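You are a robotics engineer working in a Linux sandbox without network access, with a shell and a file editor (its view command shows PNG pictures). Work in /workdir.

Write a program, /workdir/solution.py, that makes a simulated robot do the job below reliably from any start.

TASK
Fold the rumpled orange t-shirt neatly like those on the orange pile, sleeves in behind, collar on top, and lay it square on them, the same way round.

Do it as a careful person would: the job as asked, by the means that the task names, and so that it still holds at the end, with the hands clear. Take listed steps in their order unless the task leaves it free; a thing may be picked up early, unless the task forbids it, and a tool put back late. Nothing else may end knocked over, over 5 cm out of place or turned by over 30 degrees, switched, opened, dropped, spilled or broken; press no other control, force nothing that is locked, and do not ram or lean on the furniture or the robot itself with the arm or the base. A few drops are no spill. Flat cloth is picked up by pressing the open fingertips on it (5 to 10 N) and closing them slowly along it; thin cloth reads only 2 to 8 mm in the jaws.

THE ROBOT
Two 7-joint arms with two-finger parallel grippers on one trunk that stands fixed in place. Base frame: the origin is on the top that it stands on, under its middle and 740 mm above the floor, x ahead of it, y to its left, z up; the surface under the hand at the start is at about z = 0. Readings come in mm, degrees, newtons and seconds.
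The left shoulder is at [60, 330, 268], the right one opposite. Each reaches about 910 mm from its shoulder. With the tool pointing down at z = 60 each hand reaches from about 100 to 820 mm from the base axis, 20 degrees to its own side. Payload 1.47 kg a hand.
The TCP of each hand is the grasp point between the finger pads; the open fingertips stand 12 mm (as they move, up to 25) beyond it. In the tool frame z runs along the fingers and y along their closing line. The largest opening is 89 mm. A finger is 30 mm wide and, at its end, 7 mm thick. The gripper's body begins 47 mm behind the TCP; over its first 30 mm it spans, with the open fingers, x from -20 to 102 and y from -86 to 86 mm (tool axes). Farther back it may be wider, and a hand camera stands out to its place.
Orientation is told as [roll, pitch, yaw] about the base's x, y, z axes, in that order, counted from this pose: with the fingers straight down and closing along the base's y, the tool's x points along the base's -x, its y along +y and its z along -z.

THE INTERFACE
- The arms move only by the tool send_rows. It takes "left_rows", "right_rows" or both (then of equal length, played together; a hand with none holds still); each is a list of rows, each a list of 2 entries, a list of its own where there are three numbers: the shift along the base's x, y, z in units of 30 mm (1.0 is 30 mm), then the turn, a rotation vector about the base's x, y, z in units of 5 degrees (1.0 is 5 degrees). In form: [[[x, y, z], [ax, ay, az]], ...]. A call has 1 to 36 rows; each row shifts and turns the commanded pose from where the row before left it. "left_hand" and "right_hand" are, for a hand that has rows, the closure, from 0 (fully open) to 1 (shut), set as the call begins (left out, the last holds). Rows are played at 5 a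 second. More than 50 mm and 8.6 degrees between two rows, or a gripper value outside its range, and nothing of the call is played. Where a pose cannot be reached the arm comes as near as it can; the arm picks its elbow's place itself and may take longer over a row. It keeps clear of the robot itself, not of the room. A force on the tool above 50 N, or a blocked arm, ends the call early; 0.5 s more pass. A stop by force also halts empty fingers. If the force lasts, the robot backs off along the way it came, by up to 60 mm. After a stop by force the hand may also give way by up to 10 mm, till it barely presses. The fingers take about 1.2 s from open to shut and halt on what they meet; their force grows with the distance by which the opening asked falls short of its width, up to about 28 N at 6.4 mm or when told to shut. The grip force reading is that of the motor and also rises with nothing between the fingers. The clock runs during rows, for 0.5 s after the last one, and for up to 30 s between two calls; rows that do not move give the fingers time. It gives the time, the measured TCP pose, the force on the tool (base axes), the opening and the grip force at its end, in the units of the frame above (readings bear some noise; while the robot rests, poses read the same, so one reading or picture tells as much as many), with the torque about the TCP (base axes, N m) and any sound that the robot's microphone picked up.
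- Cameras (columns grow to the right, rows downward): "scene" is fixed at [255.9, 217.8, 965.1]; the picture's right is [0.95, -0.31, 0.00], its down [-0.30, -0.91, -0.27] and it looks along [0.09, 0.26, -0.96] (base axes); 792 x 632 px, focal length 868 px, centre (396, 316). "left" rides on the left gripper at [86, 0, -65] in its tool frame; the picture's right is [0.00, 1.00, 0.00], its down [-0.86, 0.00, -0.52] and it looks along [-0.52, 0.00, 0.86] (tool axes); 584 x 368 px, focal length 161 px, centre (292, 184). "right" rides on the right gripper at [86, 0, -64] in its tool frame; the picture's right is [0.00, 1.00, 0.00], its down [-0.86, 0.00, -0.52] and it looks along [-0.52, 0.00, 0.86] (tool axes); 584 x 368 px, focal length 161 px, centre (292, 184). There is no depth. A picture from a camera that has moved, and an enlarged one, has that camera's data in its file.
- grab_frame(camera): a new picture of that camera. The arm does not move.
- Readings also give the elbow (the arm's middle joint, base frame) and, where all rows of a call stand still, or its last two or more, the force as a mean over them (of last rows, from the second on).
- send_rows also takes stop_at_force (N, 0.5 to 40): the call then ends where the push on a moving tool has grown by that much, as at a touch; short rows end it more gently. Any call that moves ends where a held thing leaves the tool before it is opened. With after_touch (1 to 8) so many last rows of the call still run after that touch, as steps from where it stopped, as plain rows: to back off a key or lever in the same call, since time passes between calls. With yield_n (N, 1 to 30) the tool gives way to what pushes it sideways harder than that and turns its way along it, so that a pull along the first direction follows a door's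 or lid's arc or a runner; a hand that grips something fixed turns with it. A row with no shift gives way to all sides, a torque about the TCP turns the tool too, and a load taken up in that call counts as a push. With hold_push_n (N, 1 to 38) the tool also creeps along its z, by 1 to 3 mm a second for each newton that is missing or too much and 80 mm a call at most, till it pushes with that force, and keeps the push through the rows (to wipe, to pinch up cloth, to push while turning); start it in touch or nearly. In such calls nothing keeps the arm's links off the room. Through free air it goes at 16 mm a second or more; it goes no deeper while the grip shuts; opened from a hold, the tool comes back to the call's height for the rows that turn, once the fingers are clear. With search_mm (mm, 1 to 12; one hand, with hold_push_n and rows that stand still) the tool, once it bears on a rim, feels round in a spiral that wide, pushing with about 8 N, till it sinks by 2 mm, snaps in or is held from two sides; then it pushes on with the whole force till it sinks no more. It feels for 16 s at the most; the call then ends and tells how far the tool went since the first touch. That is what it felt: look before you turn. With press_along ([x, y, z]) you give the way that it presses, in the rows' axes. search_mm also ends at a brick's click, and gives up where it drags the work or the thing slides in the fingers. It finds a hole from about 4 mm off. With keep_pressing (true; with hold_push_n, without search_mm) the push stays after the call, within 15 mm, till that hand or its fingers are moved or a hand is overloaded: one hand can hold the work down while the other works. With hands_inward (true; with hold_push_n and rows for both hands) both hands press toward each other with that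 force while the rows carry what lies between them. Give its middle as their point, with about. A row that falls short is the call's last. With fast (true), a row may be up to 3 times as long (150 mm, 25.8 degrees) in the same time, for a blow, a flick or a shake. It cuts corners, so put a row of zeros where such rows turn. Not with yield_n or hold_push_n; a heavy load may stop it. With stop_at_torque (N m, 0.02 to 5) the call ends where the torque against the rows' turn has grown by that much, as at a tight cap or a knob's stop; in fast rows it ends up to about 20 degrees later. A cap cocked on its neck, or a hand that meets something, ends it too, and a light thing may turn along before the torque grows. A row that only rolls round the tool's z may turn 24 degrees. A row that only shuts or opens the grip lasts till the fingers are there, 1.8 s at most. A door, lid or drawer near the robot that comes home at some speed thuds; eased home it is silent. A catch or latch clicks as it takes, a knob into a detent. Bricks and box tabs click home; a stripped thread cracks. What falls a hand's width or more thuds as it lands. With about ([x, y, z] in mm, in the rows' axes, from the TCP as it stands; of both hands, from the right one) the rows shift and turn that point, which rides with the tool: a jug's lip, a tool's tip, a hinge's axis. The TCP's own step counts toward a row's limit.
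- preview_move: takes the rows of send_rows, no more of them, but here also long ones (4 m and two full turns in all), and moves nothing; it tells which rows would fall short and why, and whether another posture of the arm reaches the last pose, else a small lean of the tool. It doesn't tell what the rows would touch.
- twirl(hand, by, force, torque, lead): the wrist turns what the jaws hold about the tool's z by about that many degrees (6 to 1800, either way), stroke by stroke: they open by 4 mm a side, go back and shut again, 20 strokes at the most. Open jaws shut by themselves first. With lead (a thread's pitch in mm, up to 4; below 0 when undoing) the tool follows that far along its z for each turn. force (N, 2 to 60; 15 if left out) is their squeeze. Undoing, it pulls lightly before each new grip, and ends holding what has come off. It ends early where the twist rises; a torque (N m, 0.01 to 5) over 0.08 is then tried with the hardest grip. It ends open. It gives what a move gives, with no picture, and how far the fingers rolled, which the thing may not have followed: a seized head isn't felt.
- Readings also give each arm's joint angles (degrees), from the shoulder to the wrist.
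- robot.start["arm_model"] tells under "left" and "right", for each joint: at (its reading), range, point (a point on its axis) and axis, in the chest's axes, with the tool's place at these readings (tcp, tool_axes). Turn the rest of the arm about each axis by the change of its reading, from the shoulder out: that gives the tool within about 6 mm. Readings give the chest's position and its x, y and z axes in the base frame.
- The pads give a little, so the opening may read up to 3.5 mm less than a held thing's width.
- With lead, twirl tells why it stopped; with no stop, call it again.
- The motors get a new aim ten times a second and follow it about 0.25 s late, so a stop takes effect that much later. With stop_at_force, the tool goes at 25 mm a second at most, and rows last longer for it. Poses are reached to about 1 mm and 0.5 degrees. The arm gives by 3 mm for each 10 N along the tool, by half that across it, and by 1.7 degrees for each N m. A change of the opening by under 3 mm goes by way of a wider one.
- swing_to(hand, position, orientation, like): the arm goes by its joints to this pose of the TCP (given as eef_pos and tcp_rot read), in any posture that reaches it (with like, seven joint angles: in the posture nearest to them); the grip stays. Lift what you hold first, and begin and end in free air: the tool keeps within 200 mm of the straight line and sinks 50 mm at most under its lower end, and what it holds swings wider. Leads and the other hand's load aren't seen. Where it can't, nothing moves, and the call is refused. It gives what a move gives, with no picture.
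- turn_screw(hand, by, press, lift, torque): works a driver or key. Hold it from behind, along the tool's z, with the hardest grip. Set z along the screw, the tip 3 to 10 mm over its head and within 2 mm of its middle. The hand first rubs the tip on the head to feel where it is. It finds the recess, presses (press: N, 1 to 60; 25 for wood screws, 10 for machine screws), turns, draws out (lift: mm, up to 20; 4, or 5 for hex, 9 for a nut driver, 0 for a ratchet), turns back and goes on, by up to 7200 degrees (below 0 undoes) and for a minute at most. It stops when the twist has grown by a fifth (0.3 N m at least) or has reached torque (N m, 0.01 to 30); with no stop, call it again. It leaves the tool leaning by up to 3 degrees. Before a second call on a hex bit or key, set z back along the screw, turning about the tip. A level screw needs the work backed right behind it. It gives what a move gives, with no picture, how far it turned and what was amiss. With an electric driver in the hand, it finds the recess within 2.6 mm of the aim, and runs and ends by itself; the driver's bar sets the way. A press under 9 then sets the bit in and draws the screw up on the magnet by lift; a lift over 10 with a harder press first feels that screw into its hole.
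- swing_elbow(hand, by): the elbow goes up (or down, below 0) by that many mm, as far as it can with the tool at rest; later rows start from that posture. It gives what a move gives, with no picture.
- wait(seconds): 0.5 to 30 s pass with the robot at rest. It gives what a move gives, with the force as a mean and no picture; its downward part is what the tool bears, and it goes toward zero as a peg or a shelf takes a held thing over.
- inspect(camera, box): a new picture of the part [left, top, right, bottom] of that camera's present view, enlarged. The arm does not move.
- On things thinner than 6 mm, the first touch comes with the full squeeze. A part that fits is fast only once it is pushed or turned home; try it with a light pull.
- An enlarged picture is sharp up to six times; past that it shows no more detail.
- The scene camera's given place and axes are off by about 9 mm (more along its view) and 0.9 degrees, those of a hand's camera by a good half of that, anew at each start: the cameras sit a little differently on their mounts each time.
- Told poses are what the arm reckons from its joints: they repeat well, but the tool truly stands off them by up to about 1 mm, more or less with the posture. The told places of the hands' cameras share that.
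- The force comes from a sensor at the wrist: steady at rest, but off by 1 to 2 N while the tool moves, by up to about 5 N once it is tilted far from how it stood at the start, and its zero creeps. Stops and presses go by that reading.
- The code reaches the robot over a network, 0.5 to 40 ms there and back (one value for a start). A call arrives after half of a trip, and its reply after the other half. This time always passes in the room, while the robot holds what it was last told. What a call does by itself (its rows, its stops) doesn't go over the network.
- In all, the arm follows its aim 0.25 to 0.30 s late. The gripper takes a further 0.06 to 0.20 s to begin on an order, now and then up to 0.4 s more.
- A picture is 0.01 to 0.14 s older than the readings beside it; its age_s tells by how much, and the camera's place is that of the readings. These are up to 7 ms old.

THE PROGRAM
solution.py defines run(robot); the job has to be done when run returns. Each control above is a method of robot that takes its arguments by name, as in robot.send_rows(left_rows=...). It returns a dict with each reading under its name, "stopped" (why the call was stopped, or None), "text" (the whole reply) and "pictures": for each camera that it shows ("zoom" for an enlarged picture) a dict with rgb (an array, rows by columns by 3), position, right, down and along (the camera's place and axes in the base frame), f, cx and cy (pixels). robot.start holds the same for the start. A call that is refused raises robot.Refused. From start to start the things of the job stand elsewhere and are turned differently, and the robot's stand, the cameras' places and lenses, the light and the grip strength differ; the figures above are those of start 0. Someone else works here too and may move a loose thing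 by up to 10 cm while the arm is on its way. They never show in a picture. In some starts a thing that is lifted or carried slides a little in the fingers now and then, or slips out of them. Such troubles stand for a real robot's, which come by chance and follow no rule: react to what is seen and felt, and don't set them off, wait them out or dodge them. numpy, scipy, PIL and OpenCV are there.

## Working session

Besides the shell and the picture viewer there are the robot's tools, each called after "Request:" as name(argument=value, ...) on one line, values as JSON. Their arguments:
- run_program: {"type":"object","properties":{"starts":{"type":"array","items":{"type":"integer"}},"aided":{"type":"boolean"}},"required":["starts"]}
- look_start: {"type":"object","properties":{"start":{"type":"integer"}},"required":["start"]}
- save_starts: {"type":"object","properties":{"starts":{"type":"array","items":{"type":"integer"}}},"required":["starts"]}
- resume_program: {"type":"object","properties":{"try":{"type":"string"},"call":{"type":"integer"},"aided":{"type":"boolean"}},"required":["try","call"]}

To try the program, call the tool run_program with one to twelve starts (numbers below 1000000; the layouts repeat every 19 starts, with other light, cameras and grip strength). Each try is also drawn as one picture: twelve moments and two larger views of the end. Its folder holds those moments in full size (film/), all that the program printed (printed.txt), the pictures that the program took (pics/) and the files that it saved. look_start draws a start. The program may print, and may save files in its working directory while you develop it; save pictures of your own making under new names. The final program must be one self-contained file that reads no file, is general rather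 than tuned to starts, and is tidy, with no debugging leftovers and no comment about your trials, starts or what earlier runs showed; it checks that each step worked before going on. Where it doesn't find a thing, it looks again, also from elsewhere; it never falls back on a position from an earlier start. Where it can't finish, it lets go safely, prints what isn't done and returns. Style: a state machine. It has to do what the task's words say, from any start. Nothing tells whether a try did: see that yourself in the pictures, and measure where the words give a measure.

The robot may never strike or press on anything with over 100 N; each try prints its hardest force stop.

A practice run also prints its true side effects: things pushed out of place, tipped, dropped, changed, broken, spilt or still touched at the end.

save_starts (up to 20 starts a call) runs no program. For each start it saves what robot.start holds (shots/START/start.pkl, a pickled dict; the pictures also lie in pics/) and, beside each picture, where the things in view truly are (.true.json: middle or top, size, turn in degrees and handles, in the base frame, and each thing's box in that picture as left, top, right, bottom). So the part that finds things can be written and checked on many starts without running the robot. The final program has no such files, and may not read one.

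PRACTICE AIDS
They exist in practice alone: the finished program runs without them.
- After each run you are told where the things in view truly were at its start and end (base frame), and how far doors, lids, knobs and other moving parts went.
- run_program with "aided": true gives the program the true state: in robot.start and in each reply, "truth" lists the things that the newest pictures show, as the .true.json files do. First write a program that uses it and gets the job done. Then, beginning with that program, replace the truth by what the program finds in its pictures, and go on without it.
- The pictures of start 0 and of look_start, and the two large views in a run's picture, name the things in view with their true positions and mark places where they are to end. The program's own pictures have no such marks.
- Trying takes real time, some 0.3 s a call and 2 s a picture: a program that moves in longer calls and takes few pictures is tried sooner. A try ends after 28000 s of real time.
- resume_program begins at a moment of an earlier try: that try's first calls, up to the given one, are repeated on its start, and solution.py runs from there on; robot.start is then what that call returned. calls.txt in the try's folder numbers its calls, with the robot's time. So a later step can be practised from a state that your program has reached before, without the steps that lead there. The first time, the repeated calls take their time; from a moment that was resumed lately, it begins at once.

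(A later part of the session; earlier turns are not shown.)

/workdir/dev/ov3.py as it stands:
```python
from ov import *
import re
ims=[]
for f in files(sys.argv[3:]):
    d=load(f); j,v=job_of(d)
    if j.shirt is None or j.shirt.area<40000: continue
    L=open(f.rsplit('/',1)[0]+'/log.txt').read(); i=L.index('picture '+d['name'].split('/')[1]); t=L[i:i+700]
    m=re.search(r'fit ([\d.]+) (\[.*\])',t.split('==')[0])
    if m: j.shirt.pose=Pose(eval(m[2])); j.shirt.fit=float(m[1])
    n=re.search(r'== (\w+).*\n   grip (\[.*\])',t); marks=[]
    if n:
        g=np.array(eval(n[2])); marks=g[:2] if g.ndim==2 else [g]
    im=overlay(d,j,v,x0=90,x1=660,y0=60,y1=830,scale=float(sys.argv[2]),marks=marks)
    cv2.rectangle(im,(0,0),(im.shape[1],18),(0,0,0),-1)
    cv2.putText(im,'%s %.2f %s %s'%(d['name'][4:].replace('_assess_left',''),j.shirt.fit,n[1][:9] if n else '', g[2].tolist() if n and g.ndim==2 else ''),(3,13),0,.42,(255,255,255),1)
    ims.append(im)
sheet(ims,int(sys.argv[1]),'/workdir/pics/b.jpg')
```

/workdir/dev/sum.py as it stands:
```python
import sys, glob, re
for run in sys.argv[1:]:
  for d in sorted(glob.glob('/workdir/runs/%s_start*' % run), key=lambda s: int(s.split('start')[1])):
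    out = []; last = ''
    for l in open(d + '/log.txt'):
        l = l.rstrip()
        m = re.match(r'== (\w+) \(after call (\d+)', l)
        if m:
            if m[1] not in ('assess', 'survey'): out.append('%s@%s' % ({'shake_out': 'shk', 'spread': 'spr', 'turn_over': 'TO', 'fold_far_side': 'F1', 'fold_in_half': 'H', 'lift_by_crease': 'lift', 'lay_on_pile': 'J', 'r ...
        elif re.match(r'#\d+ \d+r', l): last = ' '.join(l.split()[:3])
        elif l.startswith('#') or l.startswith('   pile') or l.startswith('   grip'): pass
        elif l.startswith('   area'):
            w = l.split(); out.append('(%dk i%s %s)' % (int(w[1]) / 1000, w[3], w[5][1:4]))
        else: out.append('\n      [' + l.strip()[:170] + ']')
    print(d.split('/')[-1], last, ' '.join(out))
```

Request:
run_program(starts=[57,59,61,62,63,64,66,68,69,72,73,74])

```text
start 57: the program ran to its end; ended at 623 s after 284 calls; force stops 1, the hardest at 50 N; side effects: none; picture: runs/045_start57/film.png
truly, at the start (base frame, mm): orange t-shirt middle [392.0, 481.0, 35.0], its own corners (two of the hem, then the upper outer ends) [[397.0, 562.0, 2.0], [415.0, 486.0, 1.0], [294.0, 464.0, 1.0], [465.0, 542.0, 3.0]], the middle of its top edge [339.0, 390.0, 2.0], 17% lying open; folded orange t-shirt middle [322.0, 55.0, 40.0], turned 77.0 degrees; folded orange t-shirt middle [312.0, 58.0, 19.0], turned 74.0 degrees; shirt board middle [316.0, 54.0, 5.0], turned 76.0 degrees
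truly, at the end (base frame, mm): orange t-shirt middle [452.0, 410.0, 5.0], its own corners (two of the hem, then the upper outer ends) [[275.0, 642.0, 19.0], [590.0, 668.0, 17.0], [567.0, 297.0, 7.0], [232.0, 254.0, 15.0]], the middle of its top edge [501.0, 279.0, 23.0], 80% lying open; folded orange t-shirt middle [322.0, 55.0, 40.0], turned 77.0 degrees; folded orange t-shirt middle [312.0, 58.0, 19.0], turned 74.0 degrees; shirt board middle [316.0, 54.0, 5.0], turned 76.0 degrees

start 59: the program ran to its end; ended at 297 s after 135 calls; force stops 0; side effects: none; picture: runs/045_start59/film.png
truly, at the start (base frame, mm): orange t-shirt middle [392.0, 481.0, 35.0], its own corners (two of the hem, then the upper outer ends) [[397.0, 562.0, 2.0], [415.0, 486.0, 1.0], [294.0, 464.0, 1.0], [465.0, 542.0, 3.0]], the middle of its top edge [339.0, 390.0, 2.0], 17% lying open; folded orange t-shirt middle [315.0, 50.0, 40.0], turned 113.0 degrees; folded orange t-shirt middle [307.0, 40.0, 19.0], turned 110.0 degrees; shirt board middle [311.0, 45.0, 5.0], turned 112.0 degrees; red terry cloth middle [223.0, 747.0, 20.0], its own corners [[233.0, 721.0, 3.0], [119.0, 722.0, 3.0], [110.0, 750.0, 3.0], [305.0, 680.0, 3.0]], 26% lying open
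truly, at the end (base frame, mm): orange t-shirt middle [327.0, 58.0, 62.0], its own corners (two of the hem, then the upper outer ends) [[249.0, -7.0, 57.0], [192.0, 76.0, 52.0], [311.0, 13.0, 71.0], [319.0, 82.0, 52.0]], the middle of its top edge [209.0, 0.0, 58.0], 30% lying open; folded orange t-shirt middle [315.0, 50.0, 40.0], turned 113.0 degrees; folded orange t-shirt middle [307.0, 40.0, 19.0], turned 110.0 degrees; shirt board middle [311.0, 45.0, 5.0], turned 112.0 degrees

start 61: the program ran to its end; ended at 5704 s after 6728 calls; force stops 0; side effects: linen towel was pushed out of place; picture: runs/045_start61/film.png
truly, at the start (base frame, mm): orange t-shirt middle [392.0, 481.0, 35.0], its own corners (two of the hem, then the upper outer ends) [[397.0, 562.0, 2.0], [415.0, 486.0, 1.0], [294.0, 464.0, 1.0], [465.0, 542.0, 3.0]], the middle of its top edge [339.0, 390.0, 2.0], 17% lying open; folded orange t-shirt middle [317.0, 61.0, 40.0], turned 115.0 degrees; folded orange t-shirt middle [310.0, 52.0, 19.0], turned 113.0 degrees; shirt board middle [314.0, 56.0, 5.0], turned 114.0 degrees; red terry cloth middle [223.0, 747.0, 20.0], its own corners [[233.0, 721.0, 3.0], [119.0, 722.0, 3.0], [110.0, 750.0, 3.0], [306.0, 680.0, 3.0]], 26% lying open
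truly, at the end (base frame, mm): orange t-shirt middle [426.0, 359.0, 6.0], its own corners (two of the hem, then the upper outer ends) [[165.0, 502.0, 4.0], [228.0, 182.0, 2.0], [565.0, 105.0, 16.0], [509.0, 625.0, 9.0]], the middle of its top edge [466.0, 365.0, 9.0], 75% lying open; folded orange t-shirt middle [317.0, 61.0, 40.0], turned 115.0 degrees; folded orange t-shirt middle [310.0, 52.0, 19.0], turned 113.0 degrees; shirt board middle [314.0, 56.0, 5.0], turned 114.0 degrees; red terry cloth middle [332.0, 731.0, 11.0], its own corners [[317.0, 616.0, 3.0], [214.0, 756.0, 3.0], [275.0, 617.0, 3.0], [457.0, 666.0, 3.0]], 46% lying open

start 62: the program ran to its end; ended at 628 s after 263 calls; force stops 0; side effects: none; picture: runs/045_start62/film.png
truly, at the start (base frame, mm): orange t-shirt middle [392.0, 481.0, 35.0], its own corners (two of the hem, then the upper outer ends) [[397.0, 562.0, 2.0], [415.0, 486.0, 1.0], [294.0, 464.0, 1.0], [465.0, 542.0, 3.0]], the middle of its top edge [339.0, 390.0, 2.0], 17% lying open; folded orange t-shirt middle [358.0, 83.0, 40.0], turned 101.0 degrees; folded orange t-shirt middle [347.0, 71.0, 19.0], turned 98.0 degrees; shirt board middle [353.0, 80.0, 5.0], turned 99.0 degrees
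truly, at the end (base frame, mm): orange t-shirt middle [489.0, 338.0, 12.0], its own corners (two of the hem, then the upper outer ends) [[393.0, 535.0, 2.0], [441.0, 537.0, 2.0], [520.0, 223.0, 27.0], [351.0, 254.0, 2.0]], the middle of its top edge [588.0, 186.0, 22.0], 50% lying open; folded orange t-shirt middle [358.0, 83.0, 40.0], turned 101.0 degrees; folded orange t-shirt middle [347.0, 71.0, 19.0], turned 98.0 degrees; shirt board middle [353.0, 80.0, 5.0], turned 99.0 degrees

start 63: the program ran to its end; ended at 294 s after 138 calls; force stops 0; side effects: none; picture: runs/045_start63/film.png
truly, at the start (base frame, mm): orange t-shirt middle [392.0, 481.0, 35.0], its own corners (two of the hem, then the upper outer ends) [[397.0, 562.0, 2.0], [415.0, 486.0, 1.0], [294.0, 464.0, 1.0], [465.0, 542.0, 3.0]], the middle of its top edge [339.0, 390.0, 2.0], 17% lying open; folded orange t-shirt middle [310.0, -67.0, 40.0], turned 63.0 degrees; folded orange t-shirt middle [300.0, -72.0, 19.0], turned 60.0 degrees; shirt board middle [304.0, -67.0, 5.0], turned 62.0 degrees
truly, at the end (base frame, mm): orange t-shirt middle [321.0, -72.0, 63.0], its own corners (two of the hem, then the upper outer ends) [[223.0, -56.0, 54.0], [239.0, 30.0, 52.0], [263.0, -100.0, 67.0], [321.0, -48.0, 51.0]], the middle of its top edge [206.0, -7.0, 53.0], 29% lying open; folded orange t-shirt middle [310.0, -67.0, 40.0], turned 63.0 degrees; folded orange t-shirt middle [300.0, -72.0, 19.0], turned 60.0 degrees; shirt board middle [304.0, -67.0, 5.0], turned 62.0 degrees

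start 64: the program ran to its end; ended at 322 s after 145 calls; force stops 0; side effects: none; picture: runs/045_start64/film.png
truly, at the start (base frame, mm): orange t-shirt middle [392.0, 481.0, 35.0], its own corners (two of the hem, then the upper outer ends) [[397.0, 562.0, 2.0], [415.0, 486.0, 1.0], [294.0, 464.0, 1.0], [465.0, 542.0, 3.0]], the middle of its top edge [339.0, 390.0, 2.0], 17% lying open; folded orange t-shirt middle [316.0, -53.0, 40.0], turned 113.0 degrees; folded orange t-shirt middle [308.0, -62.0, 19.0], turned 111.0 degrees; shirt board middle [312.0, -57.0, 5.0], turned 112.0 degrees; red terry cloth middle [223.0, 747.0, 20.0], its own corners [[233.0, 721.0, 3.0], [119.0, 722.0, 3.0], [110.0, 750.0, 3.0], [306.0, 680.0, 3.0]], 26% lying open
truly, at the end (base frame, mm): orange t-shirt middle [315.0, -44.0, 64.0], its own corners (two of the hem, then the upper outer ends) [[227.0, -121.0, 59.0], [186.0, -23.0, 53.0], [296.0, -106.0, 75.0], [300.0, -21.0, 51.0]], the middle of its top edge [198.0, -88.0, 50.0], 28% lying open; folded orange t-shirt middle [316.0, -53.0, 40.0], turned 113.0 degrees; folded orange t-shirt middle [308.0, -62.0, 19.0], turned 111.0 degrees; shirt board middle [312.0, -57.0, 5.0], turned 112.0 degrees

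start 66: the program ran to its end; ended at 645 s after 273 calls; force stops 0; side effects: none; picture: runs/045_start66/film.png
truly, at the start (base frame, mm): orange t-shirt middle [392.0, 481.0, 35.0], its own corners (two of the hem, then the upper outer ends) [[397.0, 562.0, 2.0], [415.0, 486.0, 1.0], [294.0, 464.0, 1.0], [465.0, 542.0, 3.0]], the middle of its top edge [339.0, 390.0, 2.0], 17% lying open; folded orange t-shirt middle [360.0, 47.0, 40.0], turned 65.0 degrees; folded orange t-shirt middle [350.0, 42.0, 19.0], turned 62.0 degrees; shirt board middle [354.0, 47.0, 5.0], turned 64.0 degrees; red terry cloth middle [223.0, 747.0, 20.0], its own corners [[233.0, 721.0, 3.0], [119.0, 722.0, 3.0], [110.0, 750.0, 3.0], [306.0, 680.0, 3.0]], 26% lying open
truly, at the end (base frame, mm): orange t-shirt middle [444.0, 498.0, 18.0], its own corners (two of the hem, then the upper outer ends) [[356.0, 488.0, 2.0], [429.0, 418.0, 2.0], [461.0, 285.0, 12.0], [405.0, 751.0, 13.0]], the middle of its top edge [388.0, 530.0, 31.0], 33% lying open; folded orange t-shirt middle [360.0, 47.0, 40.0], turned 65.0 degrees; folded orange t-shirt middle [350.0, 42.0, 19.0], turned 62.0 degrees; shirt board middle [354.0, 47.0, 5.0], turned 64.0 degrees

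start 68: the program ran to its end; ended at 634 s after 263 calls; force stops 0; side effects: none; picture: runs/045_start68/film.png
truly, at the start (base frame, mm): orange t-shirt middle [392.0, 481.0, 35.0], its own corners (two of the hem, then the upper outer ends) [[397.0, 562.0, 2.0], [415.0, 486.0, 1.0], [294.0, 464.0, 1.0], [465.0, 542.0, 3.0]], the middle of its top edge [339.0, 390.0, 2.0], 17% lying open; folded orange t-shirt middle [356.0, 28.0, 40.0], turned 74.0 degrees; folded orange t-shirt middle [346.0, 29.0, 19.0], turned 72.0 degrees; shirt board middle [350.0, 27.0, 5.0], turned 73.0 degrees; red terry cloth middle [223.0, 747.0, 20.0], its own corners [[233.0, 721.0, 3.0], [119.0, 722.0, 3.0], [110.0, 750.0, 3.0], [305.0, 680.0, 3.0]], 26% lying open
truly, at the end (base frame, mm): orange t-shirt middle [510.0, 377.0, 14.0], its own corners (two of the hem, then the upper outer ends) [[581.0, 141.0, 2.0], [349.0, 276.0, 14.0], [538.0, 602.0, 17.0], [423.0, 311.0, 8.0]], the middle of its top edge [537.0, 456.0, 7.0], 39% lying open; folded orange t-shirt middle [356.0, 28.0, 40.0], turned 74.0 degrees; folded orange t-shirt middle [346.0, 29.0, 19.0], turned 72.0 degrees; shirt board middle [350.0, 27.0, 5.0], turned 73.0 degrees

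start 69: the program ran to its end; ended at 630 s after 256 calls; force stops 0; side effects: linen towel was pushed out of place; picture: runs/045_start69/film.png
truly, at the start (base frame, mm): orange t-shirt middle [392.0, 481.0, 35.0], its own corners (two of the hem, then the upper outer ends) [[397.0, 562.0, 2.0], [415.0, 486.0, 1.0], [294.0, 464.0, 1.0], [465.0, 542.0, 3.0]], the middle of its top edge [339.0, 390.0, 2.0], 17% lying open; folded orange t-shirt middle [341.0, 109.0, 40.0], turned 82.0 degrees; folded orange t-shirt middle [331.0, 114.0, 19.0], turned 79.0 degrees; shirt board middle [335.0, 108.0, 5.0], turned 80.0 degrees; red terry cloth middle [223.0, 747.0, 20.0], its own corners [[233.0, 721.0, 3.0], [119.0, 722.0, 3.0], [110.0, 750.0, 3.0], [305.0, 680.0, 3.0]], 26% lying open
truly, at the end (base frame, mm): orange t-shirt middle [409.0, 547.0, 18.0], its own corners (two of the hem, then the upper outer ends) [[474.0, 808.0, 16.0], [503.0, 671.0, 13.0], [344.0, 412.0, 1.0], [518.0, 474.0, 2.0]], the middle of its top edge [409.0, 355.0, 16.0], 36% lying open; folded orange t-shirt middle [341.0, 109.0, 40.0], turned 82.0 degrees; folded orange t-shirt middle [331.0, 114.0, 19.0], turned 79.0 degrees; shirt board middle [335.0, 108.0, 5.0], turned 80.0 degrees

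start 72: the program ran to its end; ended at 341 s after 147 calls; force stops 0; side effects: none; picture: runs/045_start72/film.png
truly, at the start (base frame, mm): orange t-shirt middle [392.0, 481.0, 35.0], its own corners (two of the hem, then the upper outer ends) [[397.0, 562.0, 2.0], [415.0, 486.0, 1.0], [294.0, 464.0, 1.0], [465.0, 542.0, 3.0]], the middle of its top edge [339.0, 390.0, 2.0], 17% lying open; folded orange t-shirt middle [349.0, 22.0, 40.0], turned 69.0 degrees; folded orange t-shirt middle [339.0, 19.0, 19.0], turned 66.0 degrees; shirt board middle [343.0, 21.0, 5.0], turned 67.0 degrees
truly, at the end (base frame, mm): orange t-shirt middle [356.0, 19.0, 64.0], its own corners (two of the hem, then the upper outer ends) [[238.0, 16.0, 57.0], [284.0, 132.0, 52.0], [300.0, -4.0, 70.0], [365.0, 44.0, 51.0]], the middle of its top edge [231.0, 63.0, 52.0], 28% lying open; folded orange t-shirt middle [349.0, 22.0, 40.0], turned 69.0 degrees; folded orange t-shirt middle [339.0, 19.0, 19.0], turned 66.0 degrees; shirt board middle [343.0, 21.0, 5.0], turned 67.0 degrees

start 73: the program ran to its end; ended at 424 s after 178 calls; force stops 0; side effects: none; picture: runs/045_start73/film.png
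truly, at the start (base frame, mm): orange t-shirt middle [392.0, 481.0, 35.0], its own corners (two of the hem, then the upper outer ends) [[397.0, 562.0, 2.0], [415.0, 486.0, 1.0], [294.0, 464.0, 1.0], [465.0, 542.0, 3.0]], the middle of its top edge [339.0, 390.0, 2.0], 17% lying open; folded orange t-shirt middle [314.0, 72.0, 40.0], turned 115.0 degrees; folded orange t-shirt middle [306.0, 64.0, 19.0], turned 112.0 degrees; shirt board middle [310.0, 67.0, 5.0], turned 114.0 degrees
truly, at the end (base frame, mm): orange t-shirt middle [324.0, 79.0, 62.0], its own corners (two of the hem, then the upper outer ends) [[251.0, -6.0, 52.0], [184.0, 93.0, 60.0], [307.0, 31.0, 61.0], [302.0, 100.0, 51.0]], the middle of its top edge [219.0, 22.0, 53.0], 30% lying open; folded orange t-shirt middle [314.0, 72.0, 40.0], turned 115.0 degrees; folded orange t-shirt middle [306.0, 64.0, 19.0], turned 112.0 degrees; shirt board middle [310.0, 67.0, 5.0], turned 114.0 degrees

start 74: the program ran to its end; ended at 2130 s after 2115 calls; force stops 1, the hardest at 50 N; side effects: none; picture: runs/045_start74/film.png
truly, at the start (base frame, mm): orange t-shirt middle [392.0, 481.0, 35.0], its own corners (two of the hem, then the upper outer ends) [[397.0, 562.0, 2.0], [415.0, 486.0, 1.0], [294.0, 464.0, 1.0], [465.0, 542.0, 3.0]], the middle of its top edge [339.0, 390.0, 2.0], 17% lying open; folded orange t-shirt middle [356.0, 93.0, 40.0], turned 93.0 degrees; folded orange t-shirt middle [347.0, 87.0, 19.0], turned 90.0 degrees; shirt board middle [351.0, 90.0, 5.0], turned 91.0 degrees; red terry cloth middle [223.0, 747.0, 20.0], its own corners [[233.0, 721.0, 3.0], [119.0, 722.0, 3.0], [110.0, 750.0, 3.0], [305.0, 680.0, 3.0]], 26% lying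 open
truly, at the end (base frame, mm): orange t-shirt middle [454.0, 380.0, 10.0], its own corners (two of the hem, then the upper outer ends) [[484.0, 512.0, 2.0], [539.0, 261.0, 26.0], [441.0, 328.0, 9.0], [241.0, 350.0, 9.0]], the middle of its top edge [474.0, 246.0, 2.0], 42% lying open; folded orange t-shirt middle [356.0, 93.0, 40.0], turned 92.0 degrees; folded orange t-shirt middle [347.0, 87.0, 19.0], turned 90.0 degrees; shirt board middle [351.0, 90.0, 5.0], turned 91.0 degrees
```

```bash
cd /workdir/dev; python3 sum.py 045 | awk '{ if (length($0)>520) print substr($0,1,520); else print }' | awk '/^045/{n=0} {n++; if(n<=22) print}' | cut -c1-520
```

```text
045_start57 #282 3570r 623.1s (30k i282 .00) shk@33 spr@40 (111k i0 .95) shk@53 spr@62 (121k i0 .94) TO@73 (135k i2044 .94) TO@84 (157k i0 .97) TO@95 (154k i2589 .97) F1@106 H@114 
      [strip angle 94.0 wav 3.6 collar 114.4 miss 3.2 ends [23, 492] widths [295, 344, 287, 283, 284, 282]] lift@123 
      [strip angle 92.2 wav 1.1 collar 100.2 miss 3.3 ends [16, 247] widths [300, 347, 267, 136, 0, 0]] J@130 check@138 
      [score 0.93 shift [-9. 24.] turn 3.0 body [118. 114.] reach [121. 123.] ends [129. 118.] tuft [-86. 123.]] 
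      [check: it is too wide and it lies askew] take_from_pile@149 shk@151 shk@173 spr@180 (81k i0 .91) shk@192 
      [shake_out: the left hand caught no cloth] rec@195 (81k i0 .90) shk@200 
      [! stopped in row 25 (left hand): the force on the tool passed its limit at 50 N (the readings are from after the stop); the commanded pose is now the measured one] 
      [shake_out: the left hand fell short: stopped in row 25 (left hand): the force on the tool passed its limit at 50 N (the readings are from after the stop); the commanded p] rec@204 (65k i650 .00) shk@217 spr@232 (86k i1864 .89) shk@243 spr@259 (122k i0 .93) TO@270 (148k i0 .97) TO@281 
      [stopping] 
      [The shirt lies folded on the pile.]
045_start59 #135 1734r 296.7s (30k i164 .00) shk@31 shk@42 spr@49 (117k i2097 .92) TO@62 (136k i739 .97) TO@73 (167k i0 .97) TO@84 (158k i2119 .96) F1@95 H@103 
      [strip angle 93.7 wav 2.4 collar 102.3 miss 2.8 ends [24, 501] widths [303, 354, 292, 283, 285, 287]] lift@112 
      [strip angle 89.7 wav 1.0 collar 102.0 miss 3.0 ends [23, 256] widths [312, 354, 289, 186, 0, 0]] J@119 check@124 
      [score 0.94 shift [-7.  2.] turn 4.5 body [105. 110.] reach [107. 115.] ends [127. 131.] tuft [-74. 115.]] 
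      [PASSED] 
      [The shirt lies folded on the pile.]
045_start61 #6728 6363r 5703.7s (31k i189 .00) shk@34 shk@45 spr@52 (107k i1267 .90) TO@65 (141k i2230 .98) TO@76 (170k i0 .97) TO@87 (165k i2495 .98) F1@98 H@106 
      [strip angle 93.8 wav 1.9 collar 104.4 miss 2.9 ends [22, 497] widths [297, 355, 300, 278, 269, 188]] 
      [fold_in_half: the crease does not run along the shirt] rec@109 (129k i0 .92) shk@114 spr@123 (121k i0 .95) TO@135 (160k i2264 .97) F1@146 H@154 
      [strip angle 94.3 wav 1.0 collar 116.2 miss 1.4 ends [27, 491] widths [301, 358, 300, 289, 289, 292]] lift@163 
      [strip angle 91.4 wav 1.2 collar 118.1 miss 1.3 ends [28, 252] widths [303, 363, 307, 205, 0, 0]] J@170 check@178 
      [score 0.98 shift [ 2. 15.] turn 4.5 body [119. 106.] reach [124. 123.] ends [119. 137.] tuft [ 95. 123.]] 
      [check: it lies off the pile and it is too wide and something sticks out] take_from_pile@185 shk@187 shk@207 spr@214 (81k i0 .85) shk@227 spr@234 (141k i0 .97) shk@245 
      [shake_out: the left elbow would come too near the wall] rec@251 (141k i0 .97) 
      [assess: the left elbow would come too near the wall] rec@257 (141k i0 .97) 
      [assess: the left elbow would come too near the wall] rec@263 
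      [! left hand out of reach, approached as far as the arm can: row 1 (row 1: the arm would meet the robot's body; short by 18.0 mm and 5.0 degrees)] 
      [! left hand out of reach, approached as far as the arm can: row 1 (row 1: the arm would meet the robot's body; short by 19.0 mm and 5.0 degrees)] 
      [! left hand out of reach, approached as far as the arm can: row 1 (row 1: the arm would meet the robot's body; short by 18.0 mm and 4.0 degrees)] 
      [! left hand out of reach, approached as far as the arm can: row 2 (row 2: joint 4 at its end (1 is at the shoulder); short by 4.0 mm and 7.0 degrees)] (141k i0 .97) 
      [assess: the left elbow would come too near the wall] rec@278 
      [! left hand out of reach, approached as far as the arm can: row 3 (row 3: the arm would meet the robot's body; short by 2.0 mm and 5.0 degrees)] 
      [! left hand out of reach, approached as far as the arm can: row 1 (row 1: the arm would meet the robot's body; short by 6.0 mm and 8.0 degrees)] 
      [! left hand out of reach, approached as far as the arm can: row 1 (row 1: the arm would meet the robot's body; short by 15.0 mm and 4.0 degrees)] 
      [! left hand out of reach, approached as far as the arm can: row 1 (row 1: the arm would meet the robot's body; short by 17.0 mm and 4.0 degrees)] 
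      [! left hand out of reach, approached as far as the arm can: row 1 (row 1: the arm would meet the robot's body; short by 17.0 mm and 3.0 degrees)] 
      [! left hand out of reach, approached as far as the arm can: row 1 (row 1: the arm would meet the robot's body; short by 4.0 mm and 8.0 degrees)] 
      [! left hand out of reach, approached as far as the arm can: row 1 (row 1: the arm would meet the robot's body; short by 4.0 mm and 8.0 degrees)] 
045_start62 #261 3563r 627.9s (30k i189 .00) shk@34 shk@45 spr@52 (125k i2533 .94) TO@63 (119k i1263 .97) TO@74 (171k i0 .97) TO@85 (142k i973 .97) TO@96 (154k i0 .98) TO@107 (151k i1974 .98) F1@118 H@126 
      [strip angle 96.0 wav 3.1 collar 111.0 miss 2.8 ends [35, 486] widths [290, 339, 281, 275, 274, 276]] lift@135 
      [strip angle 93.0 wav 1.9 collar 116.5 miss 3.8 ends [26, 244] widths [308, 341, 278, 143, 0, 0]] J@142 check@148 
      [score 0.96 shift [-17.  28.] turn 3.0 body [121. 102.] reach [126. 109.] ends [135. 117.] tuft [-93. 109.]] 
      [check: it lies off the pile and it lies askew] take_from_pile@157 shk@163 shk@180 spr@187 (118k i0 .91) TO@198 (131k i2281 .94) TO@209 (129k i0 .96) TO@220 (132k i1921 .96) TO@231 (116k i409 .94) shk@242 spr@249 (90k i0 .91) shk@260 
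      [stopping] 
      [The shirt lies folded on the pile.]
045_start63 #138 1787r 293.9s (30k i253 .00) shk@35 shk@46 spr@53 (121k i1476 .94) TO@64 (137k i1535 .98) TO@75 (169k i0 .96) TO@88 (152k i2248 .97) F1@99 H@107 
      [strip angle 93.8 wav 0.8 collar 104.5 miss 3.3 ends [29, 505] widths [289, 350, 286, 274, 276, 280]] lift@116 
      [strip angle 92.0 wav 0.9 collar 106.3 miss 3.3 ends [27, 253] widths [296, 353, 288, 192, 0, 0]] J@123 check@131 
      [score 0.96 shift [-8. 15.] turn 3.0 body [106. 106.] reach [107. 113.] ends [132. 133.] tuft [ 83. 113.]] 
      [PASSED] 
      [The shirt lies folded on the pile.]
045_start64 #145 1937r 321.7s (30k i319 .00) shk@33 shk@44 spr@51 (120k i3011 .93) TO@62 (137k i1197 .97) TO@75 (167k i0 .96) TO@86 (158k i3015 .97) F1@97 H@105 
      [strip angle 94.0 wav 1.5 collar 96.0 miss 2.2 ends [18, 497] widths [305, 349, 281, 278, 280, 283]] lift@114 
      [strip angle 91.1 wav 0.6 collar 94.0 miss 2.0 ends [15, 243] widths [310, 347, 270, 134, 0, 0]] J@121 check@129 
      [score 0.91 shift [-12.  11.] turn -4.5 body [ 95. 109.] reach [ 98. 123.] ends [136. 115.] tuft [-50. 123.]] 
      [check: something sticks out] tuck_in@136 check@138 
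      [score 0.91 shift [-12.  11.] turn -4.5 body [ 95. 109.] reach [ 98. 118.] ends [136. 116.] tuft [-67. 118.]] 
      [PASSED] 
      [The shirt lies folded on the pile.]
045_start66 #271 3637r 645.0s (31k i187 .00) shk@29 spr@36 (112k i0 .95) shk@47 spr@54 (117k i0 .96) TO@65 (131k i2103 .94) shk@76 spr@83 (138k i0 .97) shk@94 spr@101 (117k i1345 .96) TO@114 (139k i0 .95) TO@125 (141k i1043 .94) TO@144 (141k i0 .95) TO@159 (136k i2384 .95) shk@174 spr@181 (95k i1155 .93) shk@192 spr@201 (109k i473 .95) shk@212 spr@221 (115k i998 .96) shk@232 spr@239 (102k i375 .93) TO@250 (97k i0 .86) shk@261 spr@270 
      [stopping] 
      [The shirt lies folded on the pile.]
045_start68 #261 3689r 634.1s (30k i220 .00) shk@29 spr@36 (107k i0 .96) shk@47 spr@54 (119k i0 .94) TO@65 (136k i1924 .93) F1@76 H@84 
      [strip angle 94.1 wav 0.8 collar 106.6 miss 3.4 ends [26, 506] widths [284, 349, 296, 270, 281, 286]] lift@93 
      [strip angle 94.1 wav 1.1 collar 96.6 miss 3.3 ends [25, 247] widths [285, 355, 299, 189, 0, 0]] J@100 check@106 
      [score 0.95 shift [ 7. 14.] turn 4.5 body [112. 109.] reach [116. 123.] ends [118. 133.] tuft [-69. 123.]] 
      [check: it lies off the pile and something sticks out] take_from_pile@117 shk@119 shk@135 spr@142 (81k i1504 .87) shk@153 spr@160 (113k i0 .94) TO@171 (137k i2469 .93) TO@182 (137k i0 .95) TO@197 (131k i2012 .92) TO@208 (139k i0 .94) shk@219 spr@226 (82k i0 .92) shk@239 spr@247 (71k i0 .00) shk@260 
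      [stopping] 
      [The shirt lies folded on the pile.]
045_start69 #254 3631r 629.5s (31k i221 .00) shk@31 shk@45 spr@52 (83k i3056 .93) shk@63 spr@70 (88k i2785 .93) shk@81 spr@98 (116k i1432 .96) TO@109 (149k i0 .97) TO@120 (166k i2698 .97) F1@131 H@139 
      [strip angle 90.1 wav 2.9 collar 112.0 miss 2.3 ends [28, 505] widths [312, 363, 296, 294, 315, 323]] 
      [fold_in_half: the crease does not run along the shirt] rec@142 (147k i0 .93) TO@147 (144k i2417 .95) TO@158 (124k i0 .95) shk@169 spr@176 (146k i4 .97) shk@189 spr@196 (125k i0 .96) shk@207 spr@214 (86k i0 .91) shk@225 spr@235 (114k i0 .94) shk@246 spr@253 
      [stopping] 
      [The shirt lies folded on the pile.]
045_start72 #147 2055r 340.6s (30k i285 .00) shk@34 spr@41 (111k i0 .94) shk@52 spr@62 (124k i0 .94) TO@73 (139k i2410 .94) TO@84 (160k i0 .97) TO@95 (159k i2906 .97) F1@106 H@114 
      [strip angle 94.6 wav 2.3 collar 98.5 miss 3.2 ends [35, 501] widths [292, 348, 293, 285, 286, 287]] lift@123 
      [strip angle 91.2 wav 1.0 collar 98.1 miss 3.2 ends [24, 257] widths [306, 352, 294, 179, 0, 0]] J@130 check@140 
      [score 0.95 shift [-11.   6.] turn 3.0 body [100. 103.] reach [106. 115.] ends [131. 121.] tuft [-76. 115.]] 
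      [PASSED] 
      [The shirt lies folded on the pile.]
045_start73 #178 2738r 423.6s (31k i131 .00) shk@32 shk@45 spr@52 (123k i1979 .94) TO@63 
      [! stopped in row 24 (left hand): the held thing left the tool; the commanded pose is now the measured one] 
      [turn_over: the cloth slipped from the left hand] rec@67 (50k i0 .00) shk@76 spr@84 (90k i0 .90) shk@95 spr@102 (108k i0 .95) TO@114 (148k i0 .98) TO@125 (164k i2292 .97) F1@136 H@144 
      [strip angle 88.7 wav 1.7 collar 108.0 miss 1.5 ends [24, 500] widths [320, 360, 294, 281, 285, 287]] lift@153 
      [strip angle 88.6 wav 0.7 collar 116.0 miss 1.7 ends [19, 240] widths [316, 369, 302, 194, 0, 0]] J@160 check@167 
      [score 0.96 shift [-10.  -3.] turn 4.5 body [109. 107.] reach [112. 114.] ends [122. 131.] tuft [ 98. 114.]] 
      [PASSED] 
      [The shirt lies folded on the pile.]
045_start74 #2115 4349r 2129.6s (30k i303 .00) shk@33 shk@44 spr@51 (115k i1557 .94) TO@62 (146k i2871 .96) TO@73 (167k i0 .98) TO@84 (162k i2764 .97) F1@95 H@103 
      [strip angle 89.6 wav 1.4 collar 94.0 miss 3.1 ends [26, 494] widths [301, 343, 281, 279, 280, 288]] lift@112 
      [strip angle 89.7 wav 0.7 collar 102.0 miss 3.0 ends [16, 241] widths [304, 350, 278, 152, 0, 0]] J@119 check@123 
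      [score 0.97 shift [-2.  8.] turn 1.5 body [ 97. 110.] reach [100. 125.] ends [120. 119.] tuft [-77. 125.]] 
      [check: something sticks out] tuck_in@132 check@134 
      [score 0.97 shift [-2.  8.] turn 1.5 body [ 97. 110.] reach [101. 123.] ends [121. 119.] tuft [-76. 123.]] 
      [check: something sticks out] tuck_in@141 check@143 
      [score 0.96 shift [-2.  8.] turn 1.5 body [ 97. 110.] reach [101. 123.] ends [121. 119.] tuft [-78. 123.]] 
      [check: something sticks out] take_from_pile@153 shk@157 shk@173 spr@180 (64k i0 .00) shk@191 spr@198 (142k i2027 .96) shk@209 spr@223 (117k i0 .96) TO@237 (141k i2643 .96) TO@248 (157k i0 .97) TO@260 (158k i3184 .97) F1@272 H@284 
      [strip angle 95.4 wav 1.9 collar 116.5 miss 1.5 ends [24, 495] widths [297, 344, 296, 286, 285, 285]] 
      [! left hand out of reach, approached as far as the arm can: row 2 (row 2: the arm would meet the other arm; short by 12.0 mm and 0.0 degrees)] lift@306 
      [! left hand out of reach, approached as far as the arm can: row 1 (row 1: the arm would meet the other arm; short by 12.0 mm and 1.0 degrees)] 
      [! left hand out of reach, approached as far as the arm can: row 1 (row 1: the arm would meet the other arm; short by 47.0 mm and 3.0 degrees)] 
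      [! left hand out of reach, approached as far as the arm can: row 1 (row 1: the arm would meet the other arm; short by 47.0 mm and 3.0 degrees)] 
      [! left hand out of reach, approached as far as the arm can: row 1 (row 1: the arm would meet the other arm; short by 47.0 mm and 3.0 degrees)] 
      [! left hand out of reach, approached as far as the arm can: row 1 (row 1: the arm would meet the other arm; short by 47.0 mm and 3.0 degrees)] 
      [lift_by_crease: the left hand fell short: None] rec@319 
      [stopping] 
      [! left hand out of reach, approached as far as the arm can: row 1 (row 1: the arm would meet the other arm; short by 48.0 mm and 3.0 degrees)] 
      [! left hand out of reach, approached as far as the arm can: row 1 (row 1: the arm would meet the other arm; short by 48.0 mm and 3.0 degrees)] 
      [! left hand out of reach, approached as far as the arm can: row 1 (row 1: the arm would meet the other arm; short by 48.0 mm and 3.0 degrees)] 
      [! left hand out of reach, approached as far as the arm can: row 1 (row 1: the arm would meet the other arm; short by 48.0 mm and 3.0 degrees)] 
```

```bash
cd /workdir/dev; python3 ov3.py 6 0.4 '045_start61/0[5-9]*_assess_left' '045_start61/10*_fold_in_half_left' '045_start61/11*_assess_left' '045_start69/1[0-6]*_assess_left' '045_start69/14*_fold_in_half_left' 2>&1 | tail -3; grep -A1 "^== turn_over\|^== fold_far" ../runs/045_start61/log.txt | head -12;  grep -A1 "^== turn_over\|^== fold_far" ../runs/045_start69/log.txt | head -16
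```

```text
== turn_over (after call 65)
   grip [[310, 447], [563, 109], [142, 53], [164, 468]] -53
--
== turn_over (after call 76)
   grip [[307, 252], [302, 637], [210, 94], [164, 468]] 91
--
== turn_over (after call 87)
   grip [[277, 272], [253, 663], [142, 53], [164, 460]] 94
--
== fold_far_side (after call 98)
   grip [[349, 256], [323, 671], [98, 36], [98, 444]] 94
--
== turn_over (after call 109)
   grip [[273, 384], [531, 703], [142, 53], [164, 468]] 51
--
== turn_over (after call 120)
   grip [[320, 330], [335, 675], [142, 53], [164, 412]] 87
--
== fold_far_side (after call 131)
   grip [[351, 301], [339, 686], [98, 36], [98, 428]] 92
--
== turn_over (after call 147)
   grip [[339, 280], [295, 657], [142, 53], [164, 456]] 97
--
== turn_over (after call 158)
   grip [[344, 314], [342, 675], [142, 53], [164, 432]] 90
```

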